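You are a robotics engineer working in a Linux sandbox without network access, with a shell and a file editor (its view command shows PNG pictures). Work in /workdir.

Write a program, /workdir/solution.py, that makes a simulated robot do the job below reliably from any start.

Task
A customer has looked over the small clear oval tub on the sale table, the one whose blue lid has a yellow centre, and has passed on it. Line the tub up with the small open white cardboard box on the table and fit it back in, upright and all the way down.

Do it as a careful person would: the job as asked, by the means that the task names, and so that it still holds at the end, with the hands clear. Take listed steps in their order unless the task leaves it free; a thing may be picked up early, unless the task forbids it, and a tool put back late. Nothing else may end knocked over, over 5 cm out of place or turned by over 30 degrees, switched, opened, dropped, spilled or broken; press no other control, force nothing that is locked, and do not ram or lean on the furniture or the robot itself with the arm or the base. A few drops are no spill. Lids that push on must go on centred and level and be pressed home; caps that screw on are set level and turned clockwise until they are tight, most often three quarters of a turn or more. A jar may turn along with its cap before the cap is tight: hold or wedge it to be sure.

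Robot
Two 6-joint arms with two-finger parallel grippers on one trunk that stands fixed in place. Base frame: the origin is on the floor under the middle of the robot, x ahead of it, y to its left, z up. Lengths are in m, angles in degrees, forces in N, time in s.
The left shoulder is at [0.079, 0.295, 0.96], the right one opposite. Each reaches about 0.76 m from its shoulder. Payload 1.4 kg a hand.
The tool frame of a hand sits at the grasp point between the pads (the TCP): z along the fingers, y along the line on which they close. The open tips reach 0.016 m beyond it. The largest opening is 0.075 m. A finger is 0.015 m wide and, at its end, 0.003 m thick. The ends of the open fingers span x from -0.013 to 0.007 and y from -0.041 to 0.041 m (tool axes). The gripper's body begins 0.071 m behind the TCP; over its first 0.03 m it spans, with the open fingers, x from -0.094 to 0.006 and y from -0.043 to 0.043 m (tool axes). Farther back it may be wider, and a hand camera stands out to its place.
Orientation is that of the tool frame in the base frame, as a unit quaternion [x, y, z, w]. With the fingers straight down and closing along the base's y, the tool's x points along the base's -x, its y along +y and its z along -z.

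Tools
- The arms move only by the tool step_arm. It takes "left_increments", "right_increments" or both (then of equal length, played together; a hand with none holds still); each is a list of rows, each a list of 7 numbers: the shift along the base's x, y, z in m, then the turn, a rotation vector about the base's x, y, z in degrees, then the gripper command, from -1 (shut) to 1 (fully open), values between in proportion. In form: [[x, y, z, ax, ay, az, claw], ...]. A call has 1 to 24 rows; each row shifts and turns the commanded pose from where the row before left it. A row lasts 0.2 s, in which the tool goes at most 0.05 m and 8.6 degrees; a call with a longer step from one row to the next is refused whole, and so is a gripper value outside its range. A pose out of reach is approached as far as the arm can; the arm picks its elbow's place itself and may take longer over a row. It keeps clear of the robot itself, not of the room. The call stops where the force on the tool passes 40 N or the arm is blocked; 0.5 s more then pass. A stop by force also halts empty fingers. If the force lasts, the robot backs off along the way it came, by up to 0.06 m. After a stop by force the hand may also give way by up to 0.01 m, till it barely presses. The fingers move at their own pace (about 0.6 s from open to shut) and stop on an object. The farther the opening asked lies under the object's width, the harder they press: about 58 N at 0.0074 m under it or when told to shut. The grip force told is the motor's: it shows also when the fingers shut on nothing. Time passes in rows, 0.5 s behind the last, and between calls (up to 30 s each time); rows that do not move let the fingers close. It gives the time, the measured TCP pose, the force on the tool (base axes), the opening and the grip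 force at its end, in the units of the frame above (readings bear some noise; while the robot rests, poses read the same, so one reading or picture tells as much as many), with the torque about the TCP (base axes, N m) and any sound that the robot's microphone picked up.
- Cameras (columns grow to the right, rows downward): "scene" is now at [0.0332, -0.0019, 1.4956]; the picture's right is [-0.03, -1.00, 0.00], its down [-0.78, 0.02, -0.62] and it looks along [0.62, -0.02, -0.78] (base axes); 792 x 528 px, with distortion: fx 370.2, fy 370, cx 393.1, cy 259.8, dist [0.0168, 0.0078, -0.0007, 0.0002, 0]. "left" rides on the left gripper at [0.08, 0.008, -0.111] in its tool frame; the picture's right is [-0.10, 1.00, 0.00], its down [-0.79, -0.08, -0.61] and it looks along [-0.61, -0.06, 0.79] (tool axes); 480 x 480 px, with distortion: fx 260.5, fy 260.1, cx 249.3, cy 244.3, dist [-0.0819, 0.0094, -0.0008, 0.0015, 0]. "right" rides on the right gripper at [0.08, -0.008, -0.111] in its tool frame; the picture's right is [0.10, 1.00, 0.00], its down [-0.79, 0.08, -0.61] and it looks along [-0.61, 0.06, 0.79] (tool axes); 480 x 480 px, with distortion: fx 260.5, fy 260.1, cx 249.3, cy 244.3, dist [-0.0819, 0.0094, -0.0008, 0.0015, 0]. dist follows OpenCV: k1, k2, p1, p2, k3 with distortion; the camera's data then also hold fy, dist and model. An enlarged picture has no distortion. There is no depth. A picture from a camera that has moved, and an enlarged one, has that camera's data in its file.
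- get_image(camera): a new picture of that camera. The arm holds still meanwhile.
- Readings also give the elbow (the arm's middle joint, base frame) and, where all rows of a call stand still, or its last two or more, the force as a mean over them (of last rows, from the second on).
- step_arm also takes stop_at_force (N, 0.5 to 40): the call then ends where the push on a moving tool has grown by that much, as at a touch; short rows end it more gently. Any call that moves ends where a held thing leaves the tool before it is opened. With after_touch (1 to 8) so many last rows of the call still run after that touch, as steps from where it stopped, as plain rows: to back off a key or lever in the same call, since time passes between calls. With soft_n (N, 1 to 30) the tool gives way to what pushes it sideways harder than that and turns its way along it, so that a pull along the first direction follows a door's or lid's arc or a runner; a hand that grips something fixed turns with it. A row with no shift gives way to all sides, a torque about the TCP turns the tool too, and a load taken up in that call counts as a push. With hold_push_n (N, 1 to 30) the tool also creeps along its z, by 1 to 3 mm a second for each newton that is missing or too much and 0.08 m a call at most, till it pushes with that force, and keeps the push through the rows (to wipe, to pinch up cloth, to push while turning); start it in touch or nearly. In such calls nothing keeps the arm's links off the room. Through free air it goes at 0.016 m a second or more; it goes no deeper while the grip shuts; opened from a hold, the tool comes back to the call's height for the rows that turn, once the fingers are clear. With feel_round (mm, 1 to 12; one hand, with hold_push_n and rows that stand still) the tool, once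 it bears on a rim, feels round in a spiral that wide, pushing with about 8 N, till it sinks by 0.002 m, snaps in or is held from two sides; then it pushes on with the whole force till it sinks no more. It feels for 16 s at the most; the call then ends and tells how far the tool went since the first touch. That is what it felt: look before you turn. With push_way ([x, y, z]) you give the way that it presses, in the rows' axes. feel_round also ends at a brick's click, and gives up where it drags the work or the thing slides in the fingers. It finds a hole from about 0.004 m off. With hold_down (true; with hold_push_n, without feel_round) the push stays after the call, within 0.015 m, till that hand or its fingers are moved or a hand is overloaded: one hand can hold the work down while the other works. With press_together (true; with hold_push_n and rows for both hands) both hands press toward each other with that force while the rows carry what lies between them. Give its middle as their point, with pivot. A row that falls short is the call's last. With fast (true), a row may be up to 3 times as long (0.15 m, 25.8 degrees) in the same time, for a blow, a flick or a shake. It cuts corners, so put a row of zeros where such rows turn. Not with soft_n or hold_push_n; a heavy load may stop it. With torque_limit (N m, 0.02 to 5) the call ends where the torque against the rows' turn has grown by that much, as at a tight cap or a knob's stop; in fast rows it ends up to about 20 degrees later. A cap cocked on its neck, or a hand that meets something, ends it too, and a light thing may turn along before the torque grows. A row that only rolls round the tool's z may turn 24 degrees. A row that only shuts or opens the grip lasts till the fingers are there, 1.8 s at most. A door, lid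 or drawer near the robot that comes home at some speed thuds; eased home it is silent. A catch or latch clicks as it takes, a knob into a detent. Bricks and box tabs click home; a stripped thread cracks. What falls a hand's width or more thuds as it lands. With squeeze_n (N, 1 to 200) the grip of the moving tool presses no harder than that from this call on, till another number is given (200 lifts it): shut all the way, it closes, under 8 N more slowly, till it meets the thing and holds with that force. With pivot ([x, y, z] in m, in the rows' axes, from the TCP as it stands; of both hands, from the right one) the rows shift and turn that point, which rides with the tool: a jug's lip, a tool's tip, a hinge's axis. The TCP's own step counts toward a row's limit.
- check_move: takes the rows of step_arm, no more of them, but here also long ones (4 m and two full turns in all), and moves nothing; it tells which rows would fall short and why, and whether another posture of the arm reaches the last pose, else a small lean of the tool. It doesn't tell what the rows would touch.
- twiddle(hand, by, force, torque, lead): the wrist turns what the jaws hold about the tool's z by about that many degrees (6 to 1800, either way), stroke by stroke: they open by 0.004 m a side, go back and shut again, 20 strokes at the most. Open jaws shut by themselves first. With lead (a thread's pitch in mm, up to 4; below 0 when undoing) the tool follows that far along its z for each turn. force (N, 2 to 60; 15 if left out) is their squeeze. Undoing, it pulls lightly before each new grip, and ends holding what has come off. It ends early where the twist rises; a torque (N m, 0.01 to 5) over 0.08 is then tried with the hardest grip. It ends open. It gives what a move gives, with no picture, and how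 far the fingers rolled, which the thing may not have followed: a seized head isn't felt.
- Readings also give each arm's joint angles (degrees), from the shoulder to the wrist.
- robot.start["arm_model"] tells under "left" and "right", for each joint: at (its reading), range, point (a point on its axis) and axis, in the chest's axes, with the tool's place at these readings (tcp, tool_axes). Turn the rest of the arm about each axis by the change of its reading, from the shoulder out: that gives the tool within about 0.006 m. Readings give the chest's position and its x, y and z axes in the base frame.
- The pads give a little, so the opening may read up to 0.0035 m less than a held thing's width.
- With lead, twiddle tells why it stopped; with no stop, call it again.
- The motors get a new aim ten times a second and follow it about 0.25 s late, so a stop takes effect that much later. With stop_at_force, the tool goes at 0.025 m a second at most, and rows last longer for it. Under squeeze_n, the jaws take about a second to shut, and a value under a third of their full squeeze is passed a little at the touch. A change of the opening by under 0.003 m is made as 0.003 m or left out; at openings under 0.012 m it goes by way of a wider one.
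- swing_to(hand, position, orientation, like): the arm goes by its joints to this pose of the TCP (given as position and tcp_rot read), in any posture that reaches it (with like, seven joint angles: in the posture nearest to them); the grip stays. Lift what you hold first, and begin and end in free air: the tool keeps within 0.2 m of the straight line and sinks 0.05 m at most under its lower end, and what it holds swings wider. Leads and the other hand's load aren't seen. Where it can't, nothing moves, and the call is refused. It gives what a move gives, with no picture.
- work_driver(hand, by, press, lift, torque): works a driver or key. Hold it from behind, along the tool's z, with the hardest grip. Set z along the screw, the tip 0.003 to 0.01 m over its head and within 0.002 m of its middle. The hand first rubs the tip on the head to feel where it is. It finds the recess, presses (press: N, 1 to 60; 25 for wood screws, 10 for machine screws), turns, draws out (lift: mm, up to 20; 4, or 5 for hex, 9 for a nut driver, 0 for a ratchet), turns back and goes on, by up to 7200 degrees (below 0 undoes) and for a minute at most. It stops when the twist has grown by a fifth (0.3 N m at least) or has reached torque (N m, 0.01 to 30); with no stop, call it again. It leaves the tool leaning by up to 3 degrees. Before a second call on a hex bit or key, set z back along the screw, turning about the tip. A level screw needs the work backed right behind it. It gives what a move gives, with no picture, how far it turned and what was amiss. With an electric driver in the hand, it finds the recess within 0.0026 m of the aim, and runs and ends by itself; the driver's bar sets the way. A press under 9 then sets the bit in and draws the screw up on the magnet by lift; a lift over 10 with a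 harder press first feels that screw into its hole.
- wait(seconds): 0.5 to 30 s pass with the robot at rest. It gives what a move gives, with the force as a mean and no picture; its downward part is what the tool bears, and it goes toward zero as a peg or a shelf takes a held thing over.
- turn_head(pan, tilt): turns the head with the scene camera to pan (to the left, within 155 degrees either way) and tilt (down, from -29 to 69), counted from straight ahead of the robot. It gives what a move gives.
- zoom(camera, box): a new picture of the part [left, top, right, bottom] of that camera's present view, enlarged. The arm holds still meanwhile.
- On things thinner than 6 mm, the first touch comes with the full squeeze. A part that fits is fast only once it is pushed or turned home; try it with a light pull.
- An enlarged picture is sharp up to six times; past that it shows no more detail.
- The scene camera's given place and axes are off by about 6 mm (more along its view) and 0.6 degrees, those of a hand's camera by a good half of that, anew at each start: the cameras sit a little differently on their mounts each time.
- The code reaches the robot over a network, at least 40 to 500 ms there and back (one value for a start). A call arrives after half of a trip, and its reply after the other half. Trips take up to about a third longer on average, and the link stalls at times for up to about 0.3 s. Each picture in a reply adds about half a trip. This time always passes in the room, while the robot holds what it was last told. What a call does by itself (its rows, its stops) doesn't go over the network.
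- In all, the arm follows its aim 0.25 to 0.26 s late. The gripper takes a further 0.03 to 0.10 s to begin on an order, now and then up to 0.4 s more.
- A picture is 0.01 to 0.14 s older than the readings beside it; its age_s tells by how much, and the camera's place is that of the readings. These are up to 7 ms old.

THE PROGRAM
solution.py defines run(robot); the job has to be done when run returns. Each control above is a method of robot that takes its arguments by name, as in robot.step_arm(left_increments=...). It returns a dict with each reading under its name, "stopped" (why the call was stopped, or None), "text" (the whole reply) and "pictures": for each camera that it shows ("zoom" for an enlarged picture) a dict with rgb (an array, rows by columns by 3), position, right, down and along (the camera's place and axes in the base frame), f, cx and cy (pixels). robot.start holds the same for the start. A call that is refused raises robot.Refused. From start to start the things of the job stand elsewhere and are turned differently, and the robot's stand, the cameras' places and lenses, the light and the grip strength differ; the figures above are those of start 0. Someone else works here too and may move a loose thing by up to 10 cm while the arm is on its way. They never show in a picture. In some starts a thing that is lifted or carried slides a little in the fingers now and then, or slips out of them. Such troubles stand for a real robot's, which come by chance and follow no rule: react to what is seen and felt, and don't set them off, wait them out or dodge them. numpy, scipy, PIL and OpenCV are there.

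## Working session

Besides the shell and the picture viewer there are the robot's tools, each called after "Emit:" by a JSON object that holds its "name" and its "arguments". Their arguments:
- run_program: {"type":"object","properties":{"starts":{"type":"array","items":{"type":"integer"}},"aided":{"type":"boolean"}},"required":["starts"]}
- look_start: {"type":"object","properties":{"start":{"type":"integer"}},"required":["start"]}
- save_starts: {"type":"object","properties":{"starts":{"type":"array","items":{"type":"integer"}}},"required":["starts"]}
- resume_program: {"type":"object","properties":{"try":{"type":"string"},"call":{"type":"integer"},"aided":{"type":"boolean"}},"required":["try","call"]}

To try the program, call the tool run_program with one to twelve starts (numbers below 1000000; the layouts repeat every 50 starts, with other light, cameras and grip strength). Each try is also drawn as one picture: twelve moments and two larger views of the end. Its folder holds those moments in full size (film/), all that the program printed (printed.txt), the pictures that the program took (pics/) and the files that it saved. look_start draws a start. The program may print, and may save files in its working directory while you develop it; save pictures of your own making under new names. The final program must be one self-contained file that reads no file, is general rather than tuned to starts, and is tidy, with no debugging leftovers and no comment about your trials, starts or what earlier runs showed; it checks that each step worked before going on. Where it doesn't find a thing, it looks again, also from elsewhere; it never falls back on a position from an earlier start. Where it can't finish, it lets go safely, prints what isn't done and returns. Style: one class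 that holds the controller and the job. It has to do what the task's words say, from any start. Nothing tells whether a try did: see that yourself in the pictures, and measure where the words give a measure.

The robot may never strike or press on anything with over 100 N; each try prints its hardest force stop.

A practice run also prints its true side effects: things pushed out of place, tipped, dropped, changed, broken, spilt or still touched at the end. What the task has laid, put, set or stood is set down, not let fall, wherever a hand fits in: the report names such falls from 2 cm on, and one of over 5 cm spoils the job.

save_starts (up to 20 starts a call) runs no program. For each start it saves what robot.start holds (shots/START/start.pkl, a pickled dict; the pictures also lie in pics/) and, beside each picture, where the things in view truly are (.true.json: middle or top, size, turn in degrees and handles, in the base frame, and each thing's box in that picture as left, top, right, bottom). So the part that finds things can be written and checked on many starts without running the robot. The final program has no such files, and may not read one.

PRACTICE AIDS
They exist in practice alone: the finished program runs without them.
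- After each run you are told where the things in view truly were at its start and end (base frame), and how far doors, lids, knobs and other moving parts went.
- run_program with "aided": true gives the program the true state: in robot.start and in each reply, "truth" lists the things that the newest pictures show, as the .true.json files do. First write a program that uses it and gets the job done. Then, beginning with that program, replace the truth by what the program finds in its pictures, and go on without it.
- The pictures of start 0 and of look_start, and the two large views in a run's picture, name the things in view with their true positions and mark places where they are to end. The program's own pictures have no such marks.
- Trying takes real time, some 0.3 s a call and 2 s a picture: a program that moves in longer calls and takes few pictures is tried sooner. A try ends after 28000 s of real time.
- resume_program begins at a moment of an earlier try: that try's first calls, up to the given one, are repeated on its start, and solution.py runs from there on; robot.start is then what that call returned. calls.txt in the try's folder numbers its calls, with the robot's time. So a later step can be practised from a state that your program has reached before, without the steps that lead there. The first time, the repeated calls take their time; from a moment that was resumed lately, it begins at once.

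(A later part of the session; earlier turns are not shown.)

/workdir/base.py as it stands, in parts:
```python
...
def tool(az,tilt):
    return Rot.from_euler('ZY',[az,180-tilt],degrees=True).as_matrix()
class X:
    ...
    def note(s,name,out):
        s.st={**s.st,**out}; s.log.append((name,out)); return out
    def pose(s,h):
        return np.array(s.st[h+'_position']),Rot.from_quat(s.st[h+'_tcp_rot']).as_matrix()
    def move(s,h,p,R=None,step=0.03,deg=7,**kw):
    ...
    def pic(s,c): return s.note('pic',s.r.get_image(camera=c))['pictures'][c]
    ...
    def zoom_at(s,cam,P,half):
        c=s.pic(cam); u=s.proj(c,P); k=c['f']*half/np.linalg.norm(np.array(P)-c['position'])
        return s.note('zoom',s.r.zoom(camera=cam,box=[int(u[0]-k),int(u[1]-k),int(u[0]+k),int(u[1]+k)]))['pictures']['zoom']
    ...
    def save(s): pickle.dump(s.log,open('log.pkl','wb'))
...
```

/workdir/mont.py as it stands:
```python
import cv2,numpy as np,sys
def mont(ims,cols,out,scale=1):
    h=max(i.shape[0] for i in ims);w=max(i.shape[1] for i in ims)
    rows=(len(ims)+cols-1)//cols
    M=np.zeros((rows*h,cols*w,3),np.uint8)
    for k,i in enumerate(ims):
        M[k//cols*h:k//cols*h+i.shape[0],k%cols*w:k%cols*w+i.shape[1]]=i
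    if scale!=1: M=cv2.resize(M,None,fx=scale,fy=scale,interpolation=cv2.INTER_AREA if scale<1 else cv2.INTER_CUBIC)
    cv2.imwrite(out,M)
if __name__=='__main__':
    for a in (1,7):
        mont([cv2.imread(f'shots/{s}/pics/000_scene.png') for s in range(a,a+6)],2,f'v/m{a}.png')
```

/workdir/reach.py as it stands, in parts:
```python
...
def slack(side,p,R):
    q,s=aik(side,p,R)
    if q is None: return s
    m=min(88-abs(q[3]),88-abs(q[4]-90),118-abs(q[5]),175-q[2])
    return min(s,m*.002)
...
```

View /workdir/v/a.png

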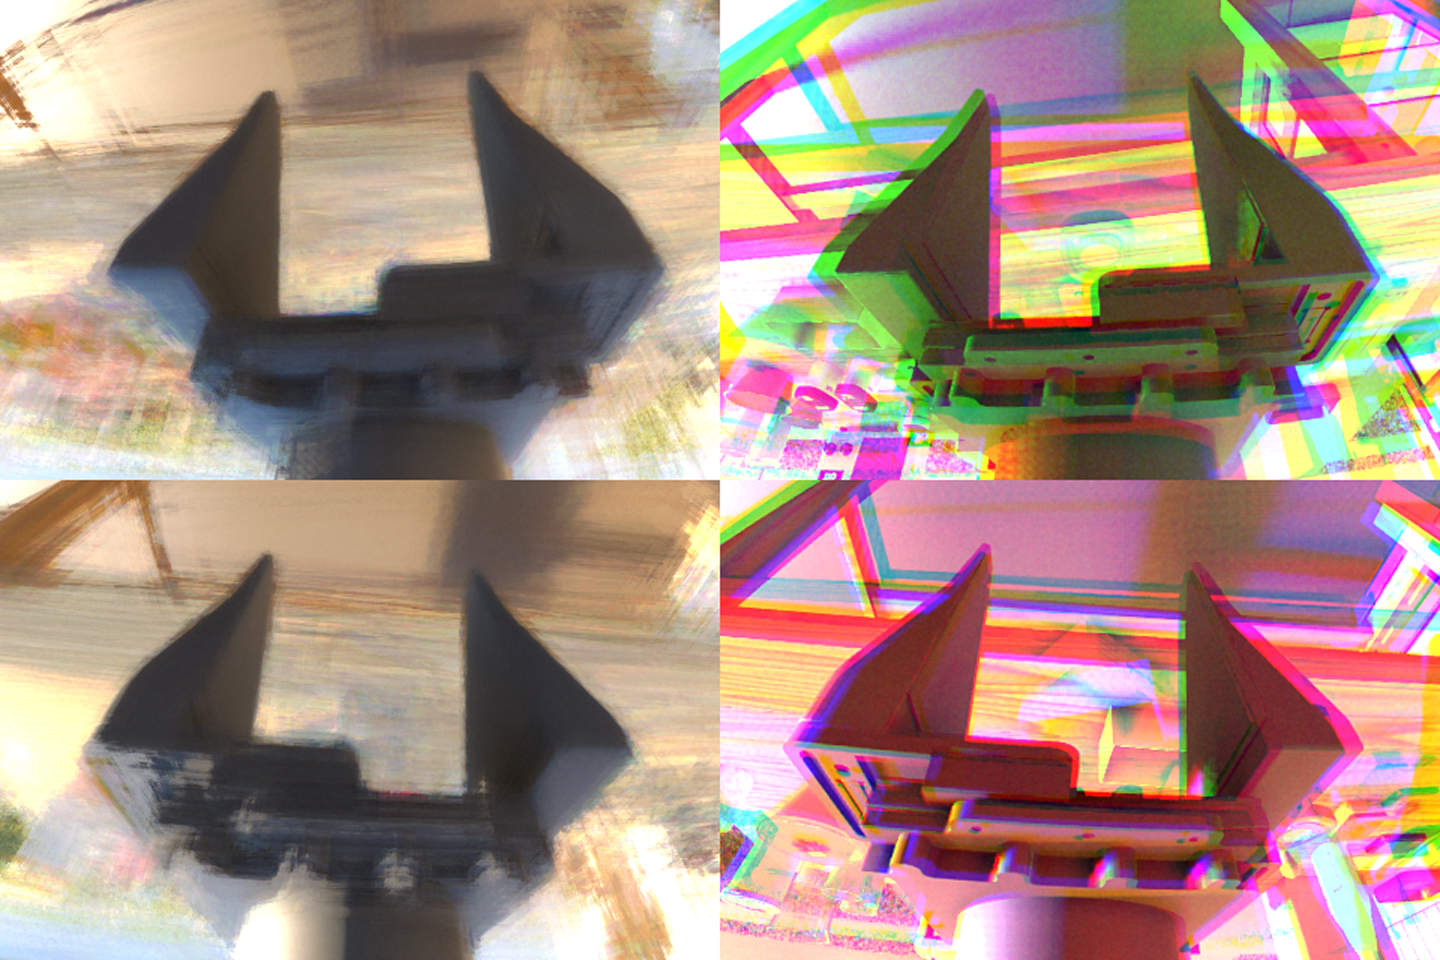

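```bash
cd /workdir; cat > vis.py <<'E'
import numpy as np, cv2
from scipy.spatial.transform import Rotation as Rot
from scipy.ndimage import map_coordinates
LID_A,LID_B,LID_H=.0495,.038,.008
def rz(deg): return Rot.from_euler('z',deg,degrees=True).as_matrix()
def oval(a,b,n=64):
    t=np.linspace(0,2*np.pi,n,endpoint=False)
    r=(abs(np.cos(t))**2.9+abs(np.sin(t))**2.9)**(-1/2.9)
    return np.c_[a*r*np.cos(t),b*r*np.sin(t),0*t]
class View:
    def __init__(s,c):
        s.pos=np.array(c['position'],float)
        s.axes=Rot.from_matrix(np.array([c['right'],c['down'],c['along']]).T).as_matrix()
        s.K=np.array([[c['f'],0,c['cx']],[0,c.get('fy',c['f']),c['cy']],[0,0,1.]])
        s.f=c['f']; s.k=np.array(c.get('dist',np.zeros(5)),float)
        s.rgb=c['rgb']; s.h,s.w=s.rgb.shape[:2]
        s.im=cv2.GaussianBlur(s.rgb.astype(np.float32),(0,0),.8)
        s.blue=np.log((s.im[...,2]+6)/(s.im[...,:2].max(2)+6))
    def project(s,P):
        d=(P-s.pos)@s.axes; z=np.maximum(d[...,2],1e-3)
        x,y=d[...,0]/z,d[...,1]/z; r=np.minimum(x*x+y*y,3); k=s.k
        g=1+k[0]*r+k[1]*r*r
        return np.stack([s.K[0,0]*(x*g+2*k[2]*x*y+k[3]*(r+2*x*x))+s.K[0,2],s.K[1,1]*(y*g+k[2]*(r+2*y*y)+2*k[3]*x*y)+s.K[1,2]],-1)
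    def rays(s,uv):
        xy=cv2.undistortPoints(np.array(uv,float).reshape(-1,1,2),s.K,s.k)[:,0]
        return np.c_[xy,np.ones(len(xy))]@s.axes.T
    def at(s,img,uv):
        m=uv.reshape(-1,uv.shape[-2],2).astype(np.float32)
        o=cv2.remap(img,m[...,0],m[...,1],cv2.INTER_LINEAR,borderMode=cv2.BORDER_REPLICATE)
        return o.reshape(uv.shape[:-1]+img.shape[2:])
def lid_edges(eye):
    """points, tangents, outward hints in the lid's frame"""
    ring=oval(LID_A,LID_B); tan=np.roll(ring,-1,0)-np.roll(ring,1,0); tan/=np.linalg.norm(tan,axis=1)[:,None]
    nor=np.c_[tan[:,1],-tan[:,0],tan[:,2]]; up=np.array([0,0,1.])
    look=eye-ring; look[:,2]=0
    face=(nor*look).sum(1)/np.linalg.norm(look,axis=1)
    near=face>.1; top=face<-.1 if eye[2]>LID_H else near
    P=[ring[near]-LID_H*up,ring[top]+LID_H*up]; T=[tan[near],tan[top]]; O=[np.tile(-up,(near.sum(),1)),np.tile(up,(top.sum(),1))]
    for i in np.nonzero(face*np.roll(face,-1)<=0)[0]:
        j=(i+1)%len(ring); w=face[i]/(face[i]-face[j]); q=ring[i]*(1-w)+ring[j]*w
        P.append(q+np.linspace(-.006,.006,7)[:,None]*up);T.append(np.tile(up,(7,1)));O.append(np.tile(nor[i],(7,1)))
    return np.vstack(P),np.vstack(T),np.vstack(O)
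def normals(v,P,T,O=None):
    u=v.project(P); t=v.project(P+1e-3*T)-u; n=np.c_[t[:,1],-t[:,0]]/(np.linalg.norm(t,axis=1)[:,None]+1e-9)
    if O is not None: n*=np.sign(((v.project(P+1e-3*O)-u)*n).sum(1))[:,None]
    return u,n
def fit_lid(v,p,R,sig_p=.03,sig_r=4,hidden=None,dbg=None):
    p0,R0=p.copy(),R.copy(); prior=np.r_[1/(np.ones(3)*sig_p),1/np.radians(np.ones(3)*sig_r)]
    scale=v.f/np.linalg.norm(p-v.pos)
    for reach in (.012,.008,.005,.003,.002,.002):
        P,T,O=lid_edges((v.pos-p)@R); W=P@R.T+p
        u,n=normals(v,W,T@R.T,O@R.T)
        L=max(3,int(reach*scale)); g=max(2.,.0015*scale); st=np.arange(-L,L+.1,.5)
        line=u[:,None]+st[None,:,None]*n[:,None]; d=n[:,None]
        inn,out=v.at(v.blue,line-g*d),v.at(v.blue,line+g*d)
        step=np.linalg.norm(v.at(v.im,line+.7*d)-v.at(v.im,line-.7*d),axis=2)
        sc=np.sqrt(step)*np.clip((inn-out-.08)/.25,0,1)*np.clip((inn-.15)/.15,0,1)
        k=sc.argmax(1); ok=(sc.max(1)>1.5)&(k>0)&(k<len(st)-1)
        vis=(u>2).all(1)&(u<[v.w-3,v.h-3]).all(1)
        if hidden is not None: vis&=v.at(hidden,u[None])[0]<.5
        ok&=vis; e=st[k]
        J=np.stack([((v.project(W+1e-4*a)-u)*n).sum(1)/1e-4 for a in np.eye(3)]+[((v.project(W+1e-3*np.cross(a,W-p))-u)*n).sum(1)/1e-3 for a in np.eye(3)],1)
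        x0=np.r_[p-p0,Rot.from_matrix(R@R0.T).as_rotvec()]; x=np.zeros(6); tol=max(.8,L/4)
        for it in range(8):
            r=e-J@x; w=ok/(1+(r/(tol*(4 if it<2 else 1)))**2)**2/(3*tol*tol)
            H=J.T@(J*w[:,None])+np.diag(prior**2)
            x=np.linalg.solve(H,J.T@(w*e)-prior**2*x0)
        p=p+x[:3]; R=Rot.from_rotvec(x[3:]).as_matrix()@R
    good=ok&(abs(e-J@x)<max(1.2,.0007*scale))
    if dbg is not None: dbg.append((v,u,good,vis))
    return p,R,good.sum()/max(vis.sum(),1),np.sqrt(np.diag(np.linalg.inv(H)))
def seek_lid(v,p,R,span=.04):
    P,T,O=lid_edges((v.pos-p)@R); u,n=normals(v,P@R.T+p,T@R.T,O@R.T)
    dist=np.linalg.norm(p-v.pos); scale=v.f/dist; g=max(2.,.003*scale)
    st=np.arange(-span,span,.0015)*scale; sh=np.stack(np.meshgrid(st,st),-1).reshape(-1,1,2)
    c=v.project(p); best=(-1,)
    for k in (.9,1,1.1):
        w=c+(u-c)*k+sh
        inn=v.at(v.blue,w-g*n); sc=(np.clip(inn-v.at(v.blue,w+g*n),-.5,.5)*(inn>.2)).mean(1)
        best=max(best,(sc.max(),k,tuple(c+sh[sc.argmax(),0])))
    r=v.rays(best[2])[0]
    return v.pos+r/np.linalg.norm(r)*dist/best[1]
def draw(dbg,name,k=2):
    v,u,good,vis=dbg
    im=cv2.resize(v.rgb[...,::-1],None,fx=k,fy=k,interpolation=cv2.INTER_CUBIC)
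    for q,g,s in zip(u,good,vis):
        if s: cv2.circle(im,tuple(np.round((q+.5)*k-.5).astype(int).tolist()),1,(0,255,0) if g else (0,0,255),-1)
    if name: cv2.imwrite(name,im)
    return im
EDGE=np.array([[-.004,.015],[-.042,-.018],[-.06,-.032]])
def finger_shift(v,p,R,half):
    xz=np.vstack([np.linspace(EDGE[0],EDGE[1],20)[3:]])
    dy=np.arange(-.008,.008,.0002); tot=[]
    for sg in(1,-1):
        P=np.stack(np.broadcast_arrays(xz[None,:,0],sg*half+dy[:,None],xz[None,:,1]),-1)
        a=v.at(v.im,v.project((P-[0,sg*.0007,0])@R.T+p)).sum(-1); b=v.at(v.im,v.project((P+[0,sg*.0007,0])@R.T+p)).sum(-1)
        tot.append(np.clip(np.log((a+30)/(b+30)),0,1).mean(1))
    return dy[np.argmax(tot[0])],dy[np.argmax(tot[1])],tot[0].max(),tot[1].max()
E
cat > t1.py <<'E'
import pickle,time
from vis import *
from mont import mont
L=pickle.load(open('runs/005_start3/log.pkl','rb'));ims=[]
for n,o in L:
    if 'left' in o.get('pictures',{}):
        v=View(o['pictures']['left']);t=[t for t in o['truth'] if t['name']=='oval tub lid']
        if not t: continue
        t=t[0];p=np.array(t['centre']);R=rz(t['yaw']);d=[];t0=time.time()
        q,Q,g,sd=fit_lid(v,seek_lid(v,p,R),R,dbg=d)
        print(np.round((q-p)*1e3,1),np.round(Rot.from_matrix(Q@R.T).as_rotvec(degrees=True),1),round(g,2),np.round(sd*[1e3,1e3,1e3,57,57,57],1),np.round(finger_shift(v,np.array(o['left_position']),Rot.from_quat(o['left_tcp_rot']).as_matrix(),o['left_grip_width']/2),4),round(time.time()-t0,2))
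        ims.append(draw(d[0],None,3)[600:1020,500:1000][::-1,::-1])
mont([ims[0],ims[8],ims[-1]],3,'v/a.png')
for s in range(12):
    o=pickle.load(open(f'shots/{s}/start.pkl','rb'))
    print(*[np.round(finger_shift(View(o['pictures'][h]),np.array(o[h+'_position']),Rot.from_quat(o[h+'_tcp_rot']).as_matrix(),.0375),4) for h in('left','right')])
E
python3 t1.py
```

```text
Traceback (most recent call last):
  File "/workdir/t1.py", line 11, in <module>
    print(np.round((q-p)*1e3,1),np.round(Rot.from_matrix(Q@R.T).as_rotvec(degrees=True),1),round(g,2),np.round(sd*[1e3,1e3,1e3,57,57,57],1),np.round(finger_shift(v,np.array(o['left_position']),Rot.from_quat(o['left_tcp_rot']).as_matrix(),o['left_grip_width']/2),4),round(time.time()-t0,2))
                                                                                                                                                                             ~^^^^^^^^^^^^^^^^^
KeyError: 'left_position'
```

View /workdir/v/a.png

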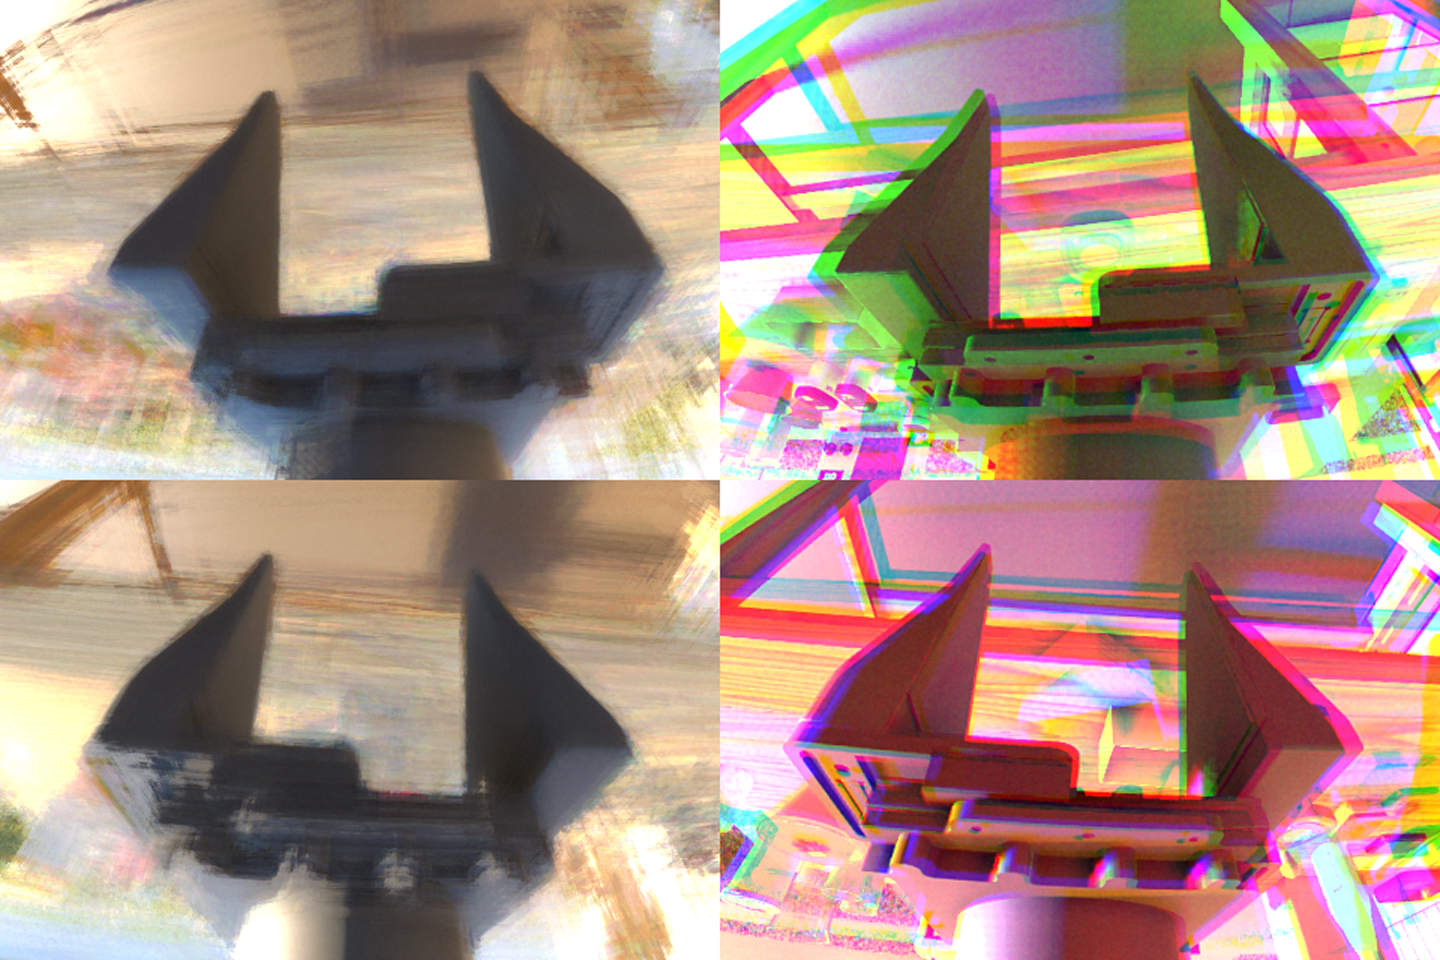

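```bash
cd /workdir; sed -i 's/^for n,o in L:/st={}\nfor n,o in L:\n    st={**st,"pictures":{},**o};o=st/' t1.py; python3 t1.py
```

```text
[ 2.3 -5.6  3.7] [-1.2 -0.6 -0.5] 0.75 [1.6 1.1 2.1 0.9 2.4 3.9] [-4.000e-04  3.600e-03  4.028e-01  3.859e-01] 0.03
[ 0.6 -6.4  3. ] [-1.1  0.6 -0.3] 0.78 [1.6 1.1 2.  0.9 2.3 3.8] [-0.      0.0066  0.3894  0.3851] 0.02
[ 0.6 -6.9  3.1] [-0.5  0.6  0. ] 0.78 [1.5 1.1 1.7 0.7 2.  3.8] [-0.      0.0066  0.3749  0.3913] 0.02
[ 1.5 -5.8  2.8] [-0.7  0.7 -0.1] 0.8 [1.5 1.1 1.9 0.8 2.1 3.8] [-0.      0.0078  0.3944  0.4061] 0.02
[ 0.7 -4.3  1.5] [-1.   1.8 -0.3] 0.73 [1.5 1.1 2.  0.9 2.3 3.8] [ 2.000e-04 -4.600e-03  2.719e-01  2.777e-01] 0.02
[ 6.5 -5.   4.9] [-0.7 -0.5 -0.6] 0.66 [3.3 1.4 2.6 0.8 2.5 3.8] [ 0.0006 -0.0044  0.2357  0.2905] 0.02
[ 8.8 -5.8  5.3] [-0.8 -0.4 -0.6] 0.77 [1.4 1.1 2.  0.7 2.3 3.8] [-0.      0.0078  0.2362  0.3958] 0.02
[8.6 0.3 5. ] [-2.1 -0.5  0.2] 0.66 [3.  1.4 2.5 0.7 2.4 3.8] [0.0004 0.007  0.2365 0.3794] 0.02
[ 7.3 -4.9  5. ] [-0.7 -0.2 -0.7] 0.7 [3.2 1.4 2.6 0.8 2.6 3.8] [4.000e-04 4.800e-03 2.326e-01 4.167e-01] 0.02
[8.6 1.4 7.2] [-2.3 -2.3 -0.1] 0.75 [2.8 1.3 2.4 0.6 2.4 3.7] [0.0008 0.003  0.2208 0.3915] 0.02
[7.1 1.4 7.5] [-2.3 -2.9 -0.2] 0.77 [2.3 1.3 2.  0.6 2.  3.7] [-0.      0.001   0.2222  0.3801] 0.02
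[8.  0.5 7.8] [-1.9 -3.  -0.1] 0.81 [2.2 1.2 2.1 0.6 2.1 3.6] [ 2.000e-04 -4.600e-03  2.041e-01  3.495e-01] 0.02
[4.5 0.1 5.8] [-2.1 -1.4 -0.1] 0.76 [2.1 1.3 2.2 0.7 2.2 3.7] [0.0004 0.0026 0.2634 0.3248] 0.02
[2.8 0.4 4.8] [-2.4 -0.9  0.2] 0.81 [1.2 1.1 1.6 0.6 1.8 3.6] [ 2.000e-04 -4.400e-03  4.513e-01  3.387e-01] 0.02
[ 3.1 -2.2  5.4] [-0.8 -1.2 -0.8] 0.72 [2.3 1.3 2.4 0.7 2.3 3.6] [ 0.0008 -0.0044  0.2273  0.3254] 0.02
[ 2.9 -1.5  7.6] [-1.6 -3.4 -0.4] 0.76 [1.8 1.3 1.9 0.6 1.9 3.6] [-0.001  -0.0044  0.2112  0.3156] 0.02
[ 3.8 -2.   7.4] [-1.4 -3.1 -0.1] 0.76 [1.9 1.3 1.9 0.7 2.  3.6] [-0.0014 -0.0048  0.2006  0.3212] 0.02
[ 3.5 -2.   7.5] [-1.1 -3.3 -0.3] 0.78 [1.8 1.3 1.9 0.6 1.9 3.6] [-0.0012 -0.0044  0.1842  0.3092] 0.02
[ 4.6 -2.3  8.5] [-0.3 -2.4 -0.2] 0.74 [1.8 1.2 1.8 0.6 1.9 3.6] [-0.0006 -0.0034  0.2051  0.219 ] 0.02
[0.0056 0.002  0.3309 0.3055] [0.0054 0.0012 0.3316 0.2715]
[-0.003  -0.0072  0.2913  0.4365] [-0.0016 -0.0032  0.2973  0.2152]
[-0.001  -0.0012  0.2215  0.2602] [ 0.0022 -0.0042  0.2782  0.2792]
[-0.0008 -0.0054  0.4339  0.3312] [-0.002  -0.0046  0.3438  0.2823]
[-0.0012 -0.0034  0.3354  0.4082] [-0.001  -0.0044  0.3884  0.2446]
[ 0.0022 -0.0036  0.432   0.2975] [ 0.0012 -0.0018  0.4814  0.2838]
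[-2.000e-04 -1.200e-03  4.149e-01  3.412e-01] [-0.     -0.003   0.3639  0.3019]
[ 0.003  -0.0014  0.4957  0.3294] [ 0.0042 -0.0032  0.3396  0.3177]
[ 0.0018 -0.0032  0.3353  0.2936] [ 7.600e-03 -2.000e-04  3.628e-01  2.425e-01]
[ 0.0022 -0.0048  0.3826  0.3589] [-0.0012 -0.0022  0.328   0.3207]
[ 0.0008 -0.004   0.3951  0.3356] [-0.     -0.0028  0.3569  0.333 ]
[-2.000e-04 -2.800e-03  4.718e-01  3.266e-01] [ 0.0014 -0.0038  0.3929  0.3199]
```

View /workdir/v/a.png

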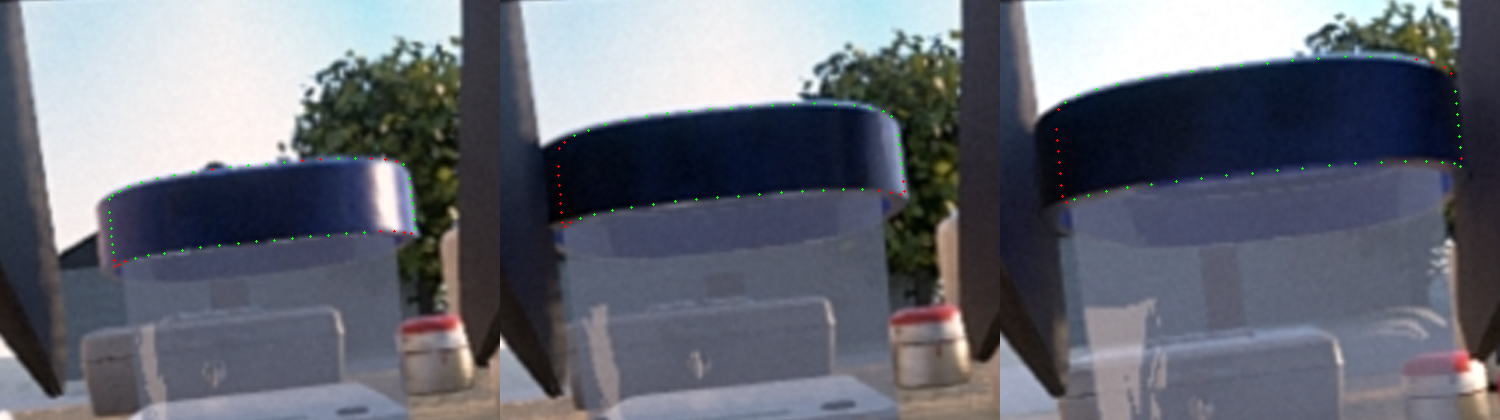

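```bash
cd /workdir; sed -n '/^def aik/,/^def layout/p' reach.py | head -n -1 > aik.py; cat base.py aik.py > solution.py; cat >> solution.py <<'E'
def run(robot):
    x=X(robot)
    park={'left':[.25,.45,1.02],'right':[.27,-.38,1.02]}
    for h in park: x.move(h,park[h],tool(0,0))
    x.note('head',robot.turn_head(pan=0,tilt=50))
    x.pic('scene'); T={t['name']:t for t in x.st['truth']}
    tub=np.array(T['oval tub']['centre']); box=np.array(T['small cardboard tray']['centre'])
    x.zoom_at('scene',tub+[0,0,.03],.07); x.zoom_at('scene',box,.11)
    x.note('zoom',robot.zoom(camera='scene',box=[246,160,546,360]))
    for h in park:
        sh=np.array([.06,.3 if h=='left' else -.3])
        for tg in (tub,box):
            a0=np.degrees(np.arctan2(*(tg[:2]-sh)[::-1]))
            for da,tilt in((-55,50),(0,40),(0,60),(55,50)):
                az=a0+da; R=tool(az,tilt); u=np.array([np.cos(np.radians(az)),np.sin(np.radians(az)),0])
                p=tg-.07*u; p[2]=.975 if tg is tub else .97
                if slack(h,p,R)<.015: continue
                if np.linalg.norm(x.pose(h)[0]-p)>.15: x.move(h,[*(p[:2]-.03*u[:2]),1.03],R)
                x.move(h,p,R); x.pic(h)
        x.move(h,x.pose(h)[0]+[-.05,0,.06])
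        x.move(h,park[h],tool(0,0))
    x.save()
E
```

```text
(no output)
```

Emit:
{"name": "run_program", "arguments": {"starts": [0,4,7,10,13,17,23,28], "aided": true}}

```text
start 0: the program crashed; ended at 7 s after 4 calls; force stops 0; side effects: none; picture: runs/006_start0/film.png
truly, at the start (base frame, m): oval tub middle [0.662, 0.168, 0.85], turned -70.0 degrees; oval tub lid middle [0.662, 0.168, 0.896], turned -70.0 degrees; small cardboard tray middle [0.6, -0.012, 0.827], turned 177.0 degrees
truly, at the end (base frame, m): oval tub middle [0.662, 0.168, 0.85], turned -70.0 degrees
move left [0.25 0.45 1.02] err [-2.2  0.3  0.4] [0.5 0.2 0.2] None [-3.1, -2.9, -3.5] [-32.6, 1.4, 0.0, 94.0, 84.4, 90.6, -32.5] []
move right [ 0.27 -0.38  1.02] err [-1.  -0.4  0.4] [-0.2 -0.1 -0. ] None [-1.6, 1.8, -2.4] [-17.5, -1.1, 0.0, 96.4, 84.5, 90.1, -17.5] []
Traceback (most recent call last):
  File "solution.py", line 81, in run
    tub=np.array(T['oval tub']['centre']); box=np.array(T['small cardboard tray']['centre'])
                                                        ~^^^^^^^^^^^^^^^^^^^^^^^^
KeyError: 'small cardboard tray'

start 4: the program crashed; ended at 8 s after 4 calls; force stops 0; side effects: none; picture: runs/006_start4/film.png
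truly, at the start (base frame, m): oval tub middle [0.669, 0.065, 0.85], turned -54.0 degrees; white box top [0.594, -0.11, 0.804], turned -79.0 degrees; oval tub lid middle [0.669, 0.065, 0.896], turned -54.0 degrees; small cardboard tray middle [0.594, -0.11, 0.827], turned -79.0 degrees
truly, at the end (base frame, m): oval tub middle [0.669, 0.065, 0.85], turned -54.0 degrees; white box top [0.594, -0.11, 0.804], turned -79.0 degrees
move left [0.25 0.45 1.02] err [-2.7  0.5 -0.4] [ 0.6 -0.2  0. ] None [-2.0, -2.4, -2.1] [-32.8, 1.0, 0.0, 94.6, 84.0, 90.4, -32.8] []
move right [ 0.27 -0.38  1.02] err [-2.  -1.8 -2.9] [-0.7  0.2 -0.3] None [0.4, 1.0, -1.1] [-17.6, -1.1, 0.0, 97.3, 83.8, 90.7, -17.3] []
Traceback (most recent call last):
  File "solution.py", line 81, in run
    tub=np.array(T['oval tub']['centre']); box=np.array(T['small cardboard tray']['centre'])
                                                        ~^^^^^^^^^^^^^^^^^^^^^^^^
KeyError: 'small cardboard tray'

start 7: the program crashed; ended at 7 s after 4 calls; force stops 0; side effects: none; picture: runs/006_start7/film.png
truly, at the start (base frame, m): oval tub middle [0.508, 0.266, 0.85], turned -109.0 degrees; white box top [0.526, -0.023, 0.804], turned -85.0 degrees; oval tub lid middle [0.508, 0.266, 0.896], turned -109.0 degrees; small cardboard tray middle [0.526, -0.023, 0.827], turned -85.0 degrees
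truly, at the end (base frame, m): oval tub middle [0.508, 0.266, 0.85], turned -109.0 degrees; white box top [0.526, -0.023, 0.804], turned -85.0 degrees; oval tub lid middle [0.508, 0.266, 0.896], turned -109.0 degrees
move left [0.25 0.45 1.02] err [ 1.9  1.5 -1.4] [0.3 0.  0.5] None [-2.5, -1.5, -2.0] [-32.6, 2.1, 0.0, 93.7, 84.0, 90.3, -32.1] []
move right [ 0.27 -0.38  1.02] err [-0.6 -0.9  0.9] [-0.3 -0.1 -0.1] None [-2.4, 1.3, -2.5] [-17.5, -1.0, 0.0, 96.2, 84.5, 90.4, -17.4] []
Traceback (most recent call last):
  File "solution.py", line 81, in run
    tub=np.array(T['oval tub']['centre']); box=np.array(T['small cardboard tray']['centre'])
                                                        ~^^^^^^^^^^^^^^^^^^^^^^^^
KeyError: 'small cardboard tray'

start 10: the program crashed; ended at 5 s after 4 calls; force stops 0; side effects: none; picture: runs/006_start10/film.png
truly, at the start (base frame, m): oval tub middle [0.527, 0.172, 0.85], turned 50.0 degrees; white box top [0.565, -0.101, 0.804], turned -103.0 degrees; small cardboard tray middle [0.565, -0.101, 0.827], turned -103.0 degrees; oval tub lid middle [0.527, 0.172, 0.896], turned 50.0 degrees
truly, at the end (base frame, m): oval tub middle [0.527, 0.172, 0.85], turned 50.0 degrees; white box top [0.565, -0.101, 0.804], turned -103.0 degrees; oval tub lid middle [0.527, 0.172, 0.896], turned 50.0 degrees
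move left [0.25 0.45 1.02] err [-0.9  0.2 -3.6] [0.  0.7 0. ] None [-3.8, -2.7, -4.9] [-32.6, 2.1, 0.0, 94.3, 84.2, 90.4, -32.5] []
move right [ 0.27 -0.38  1.02] err [-1.   0.2 -1.6] [-0.6 -0.2 -0.2] None [-3.2, 2.0, -2.1] [-17.2, -1.3, 0.0, 97.1, 83.8, 90.5, -17.1] []
Traceback (most recent call last):
  File "solution.py", line 81, in run
    tub=np.array(T['oval tub']['centre']); box=np.array(T['small cardboard tray']['centre'])
                                                        ~^^^^^^^^^^^^^^^^^^^^^^^^
KeyError: 'small cardboard tray'

start 13: the program crashed; ended at 6 s after 4 calls; force stops 0; side effects: none; picture: runs/006_start13/film.png
truly, at the start (base frame, m): oval tub middle [0.553, 0.162, 0.85], turned -13.0 degrees; white box top [0.561, -0.078, 0.804], turned -66.0 degrees; oval tub lid middle [0.553, 0.162, 0.896], turned -13.0 degrees; small cardboard tray middle [0.561, -0.078, 0.827], turned -66.0 degrees
truly, at the end (base frame, m): oval tub middle [0.553, 0.162, 0.85], turned -13.0 degrees; white box top [0.561, -0.078, 0.804], turned -66.0 degrees; oval tub lid middle [0.553, 0.162, 0.896], turned -13.0 degrees
move left [0.25 0.45 1.02] err [-2.1 -0.6 -1.1] [0.3 0.1 0.1] None [-4.3, -4.0, -4.3] [-32.6, 1.2, 0.0, 94.5, 84.2, 90.4, -32.5] []
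move right [ 0.27 -0.38  1.02] err [-3.   1.1 -0.3] [-0.3  0.3 -0.3] None [-3.8, 1.0, -2.2] [-17.2, -1.1, 0.0, 96.7, 84.7, 90.5, -16.9] []
Traceback (most recent call last):
  File "solution.py", line 81, in run
    tub=np.array(T['oval tub']['centre']); box=np.array(T['small cardboard tray']['centre'])
                                                        ~^^^^^^^^^^^^^^^^^^^^^^^^
KeyError: 'small cardboard tray'

start 17: the program crashed; ended at 6 s after 4 calls; force stops 0; side effects: none; picture: runs/006_start17/film.png
truly, at the start (base frame, m): oval tub middle [0.493, 0.139, 0.85], turned -70.0 degrees; white box top [0.593, -0.019, 0.804], turned -123.0 degrees; oval tub lid middle [0.493, 0.139, 0.896], turned -70.0 degrees; small cardboard tray middle [0.593, -0.019, 0.827], turned -123.0 degrees
truly, at the end (base frame, m): oval tub middle [0.493, 0.139, 0.85], turned -70.0 degrees; white box top [0.593, -0.019, 0.804], turned -123.0 degrees; oval tub lid middle [0.493, 0.139, 0.896], turned -70.0 degrees
move left [0.25 0.45 1.02] err [-1.6  1.  -1.9] [-0.2  0.8  0.1] None [-4.1, -0.4, -5.5] [-32.8, 2.3, 0.0, 93.7, 84.8, 90.3, -32.7] []
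move right [ 0.27 -0.38  1.02] err [-0.6  0.2 -2. ] [-0.8 -0.2 -0. ] None [-3.7, 1.7, -3.2] [-17.1, -1.3, 0.0, 97.3, 83.6, 90.7, -17.1] []
Traceback (most recent call last):
  File "solution.py", line 81, in run
    tub=np.array(T['oval tub']['centre']); box=np.array(T['small cardboard tray']['centre'])
                                                        ~^^^^^^^^^^^^^^^^^^^^^^^^
KeyError: 'small cardboard tray'

start 23: the program crashed; ended at 7 s after 4 calls; force stops 0; side effects: none; picture: runs/006_start23/film.png
truly, at the start (base frame, m): oval tub middle [0.548, 0.213, 0.85], turned -143.0 degrees; white box top [0.639, 0.025, 0.804], turned 104.0 degrees; oval tub lid middle [0.548, 0.213, 0.896], turned -143.0 degrees; small cardboard tray middle [0.639, 0.025, 0.827], turned 104.0 degrees
truly, at the end (base frame, m): oval tub middle [0.548, 0.213, 0.85], turned -143.0 degrees; white box top [0.639, 0.025, 0.804], turned 104.0 degrees; oval tub lid middle [0.548, 0.213, 0.896], turned -143.0 degrees
move left [0.25 0.45 1.02] err [-2.6 -2.1 -0.4] [0.1 0.5 0.1] None [-1.5, -1.2, -1.1] [-32.4, 1.3, 0.0, 94.3, 84.7, 90.3, -32.4] []
move right [ 0.27 -0.38  1.02] err [-1.4 -0.1 -0.8] [-0.3  0.  -0.2] None [-4.0, 2.3, -3.4] [-17.5, -1.1, 0.0, 96.8, 84.2, 90.3, -17.2] []
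Traceback (most recent call last):
  File "solution.py", line 81, in run
    tub=np.array(T['oval tub']['centre']); box=np.array(T['small cardboard tray']['centre'])
                                                        ~^^^^^^^^^^^^^^^^^^^^^^^^
KeyError: 'small cardboard tray'

start 28: the program crashed; ended at 7 s after 4 calls; force stops 0; side effects: none; picture: runs/006_start28/film.png
truly, at the start (base frame, m): oval tub middle [0.554, 0.2, 0.85], turned 21.0 degrees; white box top [0.55, -0.06, 0.804], turned 140.0 degrees; oval tub lid middle [0.554, 0.2, 0.896], turned 21.0 degrees; small cardboard tray middle [0.55, -0.06, 0.827], turned 140.0 degrees
truly, at the end (base frame, m): oval tub middle [0.554, 0.2, 0.85], turned 21.0 degrees; white box top [0.55, -0.06, 0.804], turned 140.0 degrees; oval tub lid middle [0.554, 0.2, 0.896], turned 21.0 degrees
move left [0.25 0.45 1.02] err [-2.7  1.3  1.4] [ 0.3 -0.1  0.1] None [-4.9, -4.8, -4.7] [-33.0, 1.2, 0.0, 94.0, 84.5, 90.3, -32.9] []
move right [ 0.27 -0.38  1.02] err [-1.1  0.4 -0.3] [-0.7 -0.1 -0. ] None [-4.5, 2.2, -4.2] [-17.1, -1.3, 0.0, 96.8, 84.2, 90.6, -17.1] []
Traceback (most recent call last):
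  File "solution.py", line 81, in run
    tub=np.array(T['oval tub']['centre']); box=np.array(T['small cardboard tray']['centre'])
                                                        ~^^^^^^^^^^^^^^^^^^^^^^^^
KeyError: 'small cardboard tray'
```

```bash
cd /workdir; sed -i "s/T={t\['name'\]:t for t in x.st\['truth'\]}/T={t['name']:t for t in robot.start['truth']}/; s/^def run(robot):/def run(robot):\n    import sys; sys.stdout=open('out.txt','w',buffering=1)/" solution.py; rm -r runs/006*
```

```text
(no output)
```

Emit:
{"name": "run_program", "arguments": {"starts": [0,4,7,10,17,23], "aided": true}}

```text
start 0: the program ran to its end; ended at 36 s after 28 calls; force stops 0; side effects: none; picture: runs/007_start0/film.png
truly, at the start (base frame, m): oval tub middle [0.662, 0.168, 0.85], turned -70.0 degrees; oval tub lid middle [0.662, 0.168, 0.896], turned -70.0 degrees; small cardboard tray middle [0.6, -0.012, 0.827], turned 177.0 degrees
truly, at the end (base frame, m): oval tub middle [0.662, 0.168, 0.85], turned -70.0 degrees; white box top [0.6, -0.012, 0.804], turned 177.0 degrees
truly, parts that move: scale power switch slides from 0 (shut) to 8 (open) mm: 0 at the start, 0 to 0 on the way, 0 at the end; kitchen scale tare button slides from 0 (shut) to 2 (open) mm: -0 at the start, -0 to -0 on the way, -0 at the end; pepper-labeled shaker flap turns from 0 (shut) to 120 (open) degrees: -0 at the start, -0 to -0 on the way, -0 at the end; salt-labeled shaker flap turns from 0 (shut) to 120 (open) degrees: -0 at the start, -0 to -0 on the way, -0 at the end

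start 4: the program ran to its end; ended at 55 s after 32 calls; force stops 0; side effects: none; picture: runs/007_start4/film.png
truly, at the start (base frame, m): oval tub middle [0.669, 0.065, 0.85], turned -54.0 degrees; white box top [0.594, -0.11, 0.804], turned -79.0 degrees; oval tub lid middle [0.669, 0.065, 0.896], turned -54.0 degrees; small cardboard tray middle [0.594, -0.11, 0.827], turned -79.0 degrees
truly, at the end (base frame, m): oval tub middle [0.669, 0.065, 0.85], turned -54.0 degrees; white box top [0.594, -0.11, 0.804], turned -79.0 degrees
truly, parts that move: pepper-labeled shaker flap turns from 0 (shut) to 120 (open) degrees: -0 at the start, -0 to -0 on the way, -0 at the end; scale power switch slides from 0 (shut) to 8 (open) mm: 0 at the start, 0 to 0 on the way, 0 at the end; salt-labeled shaker flap turns from 0 (shut) to 120 (open) degrees: -0 at the start, -0 to -0 on the way, -0 at the end; dial turns from 0 (shut) to 355 (open) degrees: 0 at the start, 0 to 0 on the way, 0 at the end; kitchen scale tare button slides from 0 (shut) to 2 (open) mm: -0 at the start, -0 to -0 on the way, -0 at the end

start 7: the program ran to its end; ended at 66 s after 43 calls; force stops 0; side effects: none; picture: runs/007_start7/film.png
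truly, at the start (base frame, m): oval tub middle [0.508, 0.266, 0.85], turned -109.0 degrees; white box top [0.526, -0.023, 0.804], turned -85.0 degrees; oval tub lid middle [0.508, 0.266, 0.896], turned -109.0 degrees; small cardboard tray middle [0.526, -0.023, 0.827], turned -85.0 degrees
truly, at the end (base frame, m): oval tub middle [0.508, 0.266, 0.85], turned -109.0 degrees; white box top [0.526, -0.023, 0.804], turned -85.0 degrees; oval tub lid middle [0.508, 0.266, 0.896], turned -109.0 degrees
truly, parts that move: scale power switch slides from 0 (shut) to 8 (open) mm: 0 at the start, 0 to 0 on the way, 0 at the end; kitchen scale tare button slides from 0 (shut) to 2 (open) mm: -0 at the start, -0 to -0 on the way, -0 at the end; pepper-labeled shaker flap turns from 0 (shut) to 120 (open) degrees: -0 at the start, -0 to -0 on the way, -0 at the end; salt-labeled shaker flap turns from 0 (shut) to 120 (open) degrees: -0 at the start, -0 to -0 on the way, -0 at the end

start 10: the program ran to its end; ended at 47 s after 39 calls; force stops 0; side effects: none; picture: runs/007_start10/film.png
truly, at the start (base frame, m): oval tub middle [0.527, 0.172, 0.85], turned 50.0 degrees; white box top [0.565, -0.101, 0.804], turned -103.0 degrees; small cardboard tray middle [0.565, -0.101, 0.827], turned -103.0 degrees; oval tub lid middle [0.527, 0.172, 0.896], turned 50.0 degrees
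truly, at the end (base frame, m): oval tub middle [0.527, 0.172, 0.85], turned 50.0 degrees; white box top [0.565, -0.101, 0.804], turned -103.0 degrees; oval tub lid middle [0.527, 0.172, 0.896], turned 50.0 degrees
truly, parts that move: scale power switch slides from 0 (shut) to 8 (open) mm: 0 at the start, 0 to 0 on the way, 0 at the end; kitchen scale tare button slides from 0 (shut) to 2 (open) mm: -0 at the start, -0 to -0 on the way, -0 at the end; pepper-labeled shaker flap turns from 0 (shut) to 120 (open) degrees: -0 at the start, -0 to -0 on the way, -0 at the end; salt-labeled shaker flap turns from 0 (shut) to 120 (open) degrees: -0 at the start, -0 to -0 on the way, -0 at the end

start 17: the program ran to its end; ended at 46 s after 36 calls; force stops 0; side effects: none; picture: runs/007_start17/film.png
truly, at the start (base frame, m): oval tub middle [0.493, 0.139, 0.85], turned -70.0 degrees; white box top [0.593, -0.019, 0.804], turned -123.0 degrees; oval tub lid middle [0.493, 0.139, 0.896], turned -70.0 degrees; small cardboard tray middle [0.593, -0.019, 0.827], turned -123.0 degrees
truly, at the end (base frame, m): oval tub middle [0.493, 0.139, 0.85], turned -70.0 degrees; white box top [0.593, -0.019, 0.804], turned -123.0 degrees; oval tub lid middle [0.493, 0.139, 0.896], turned -70.0 degrees
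truly, parts that move: scale power switch slides from 0 (shut) to 8 (open) mm: 0 at the start, 0 to 0 on the way, 0 at the end; kitchen scale tare button slides from 0 (shut) to 2 (open) mm: -0 at the start, -0 to -0 on the way, -0 at the end; pepper-labeled shaker flap turns from 0 (shut) to 120 (open) degrees: -0 at the start, -0 to -0 on the way, -0 at the end; salt-labeled shaker flap turns from 0 (shut) to 120 (open) degrees: -0 at the start, -0 to -0 on the way, -0 at the end

start 23: the program ran to its end; ended at 46 s after 32 calls; force stops 0; side effects: none; picture: runs/007_start23/film.png
truly, at the start (base frame, m): oval tub middle [0.548, 0.213, 0.85], turned -143.0 degrees; white box top [0.639, 0.025, 0.804], turned 104.0 degrees; oval tub lid middle [0.548, 0.213, 0.896], turned -143.0 degrees; small cardboard tray middle [0.639, 0.025, 0.827], turned 104.0 degrees
truly, at the end (base frame, m): oval tub middle [0.548, 0.213, 0.85], turned -143.0 degrees; white box top [0.639, 0.025, 0.804], turned 104.0 degrees; oval tub lid middle [0.548, 0.213, 0.896], turned -143.0 degrees
truly, parts that move: scale power switch slides from 0 (shut) to 8 (open) mm: 0 at the start, 0 to 0 on the way, 0 at the end; kitchen scale tare button slides from 0 (shut) to 2 (open) mm: -0 at the start, -0 to -0 on the way, -0 at the end; pepper-labeled shaker flap turns from 0 (shut) to 120 (open) degrees: -0 at the start, -0 to -0 on the way, -0 at the end; salt-labeled shaker flap turns from 0 (shut) to 120 (open) degrees: -0 at the start, -0 to -0 on the way, -0 at the end; dial turns from 0 (shut) to 355 (open) degrees: 0 at the start, 0 to 0 on the way, 0 at the end
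```

```bash
cd /workdir; python3 -c "
from mont import *
import glob
mont([cv2.imread(sorted(glob.glob(p+'/pics/*zoom.png'))[2]) for p in sorted(glob.glob('runs/007*'))],2,'v/a.png',.85)
o=[]
for p in sorted(glob.glob('runs/007*')):
    L=[n for n in sorted(glob.glob(p+'/pics/*t.png')) if '000' not in n]
    o+=[cv2.imread(n)[::-1,::-1][120:] for n in (L[0],L[-1])]
mont(o,4,'v/b.png',.8)
"
```

```text
(no output)
```

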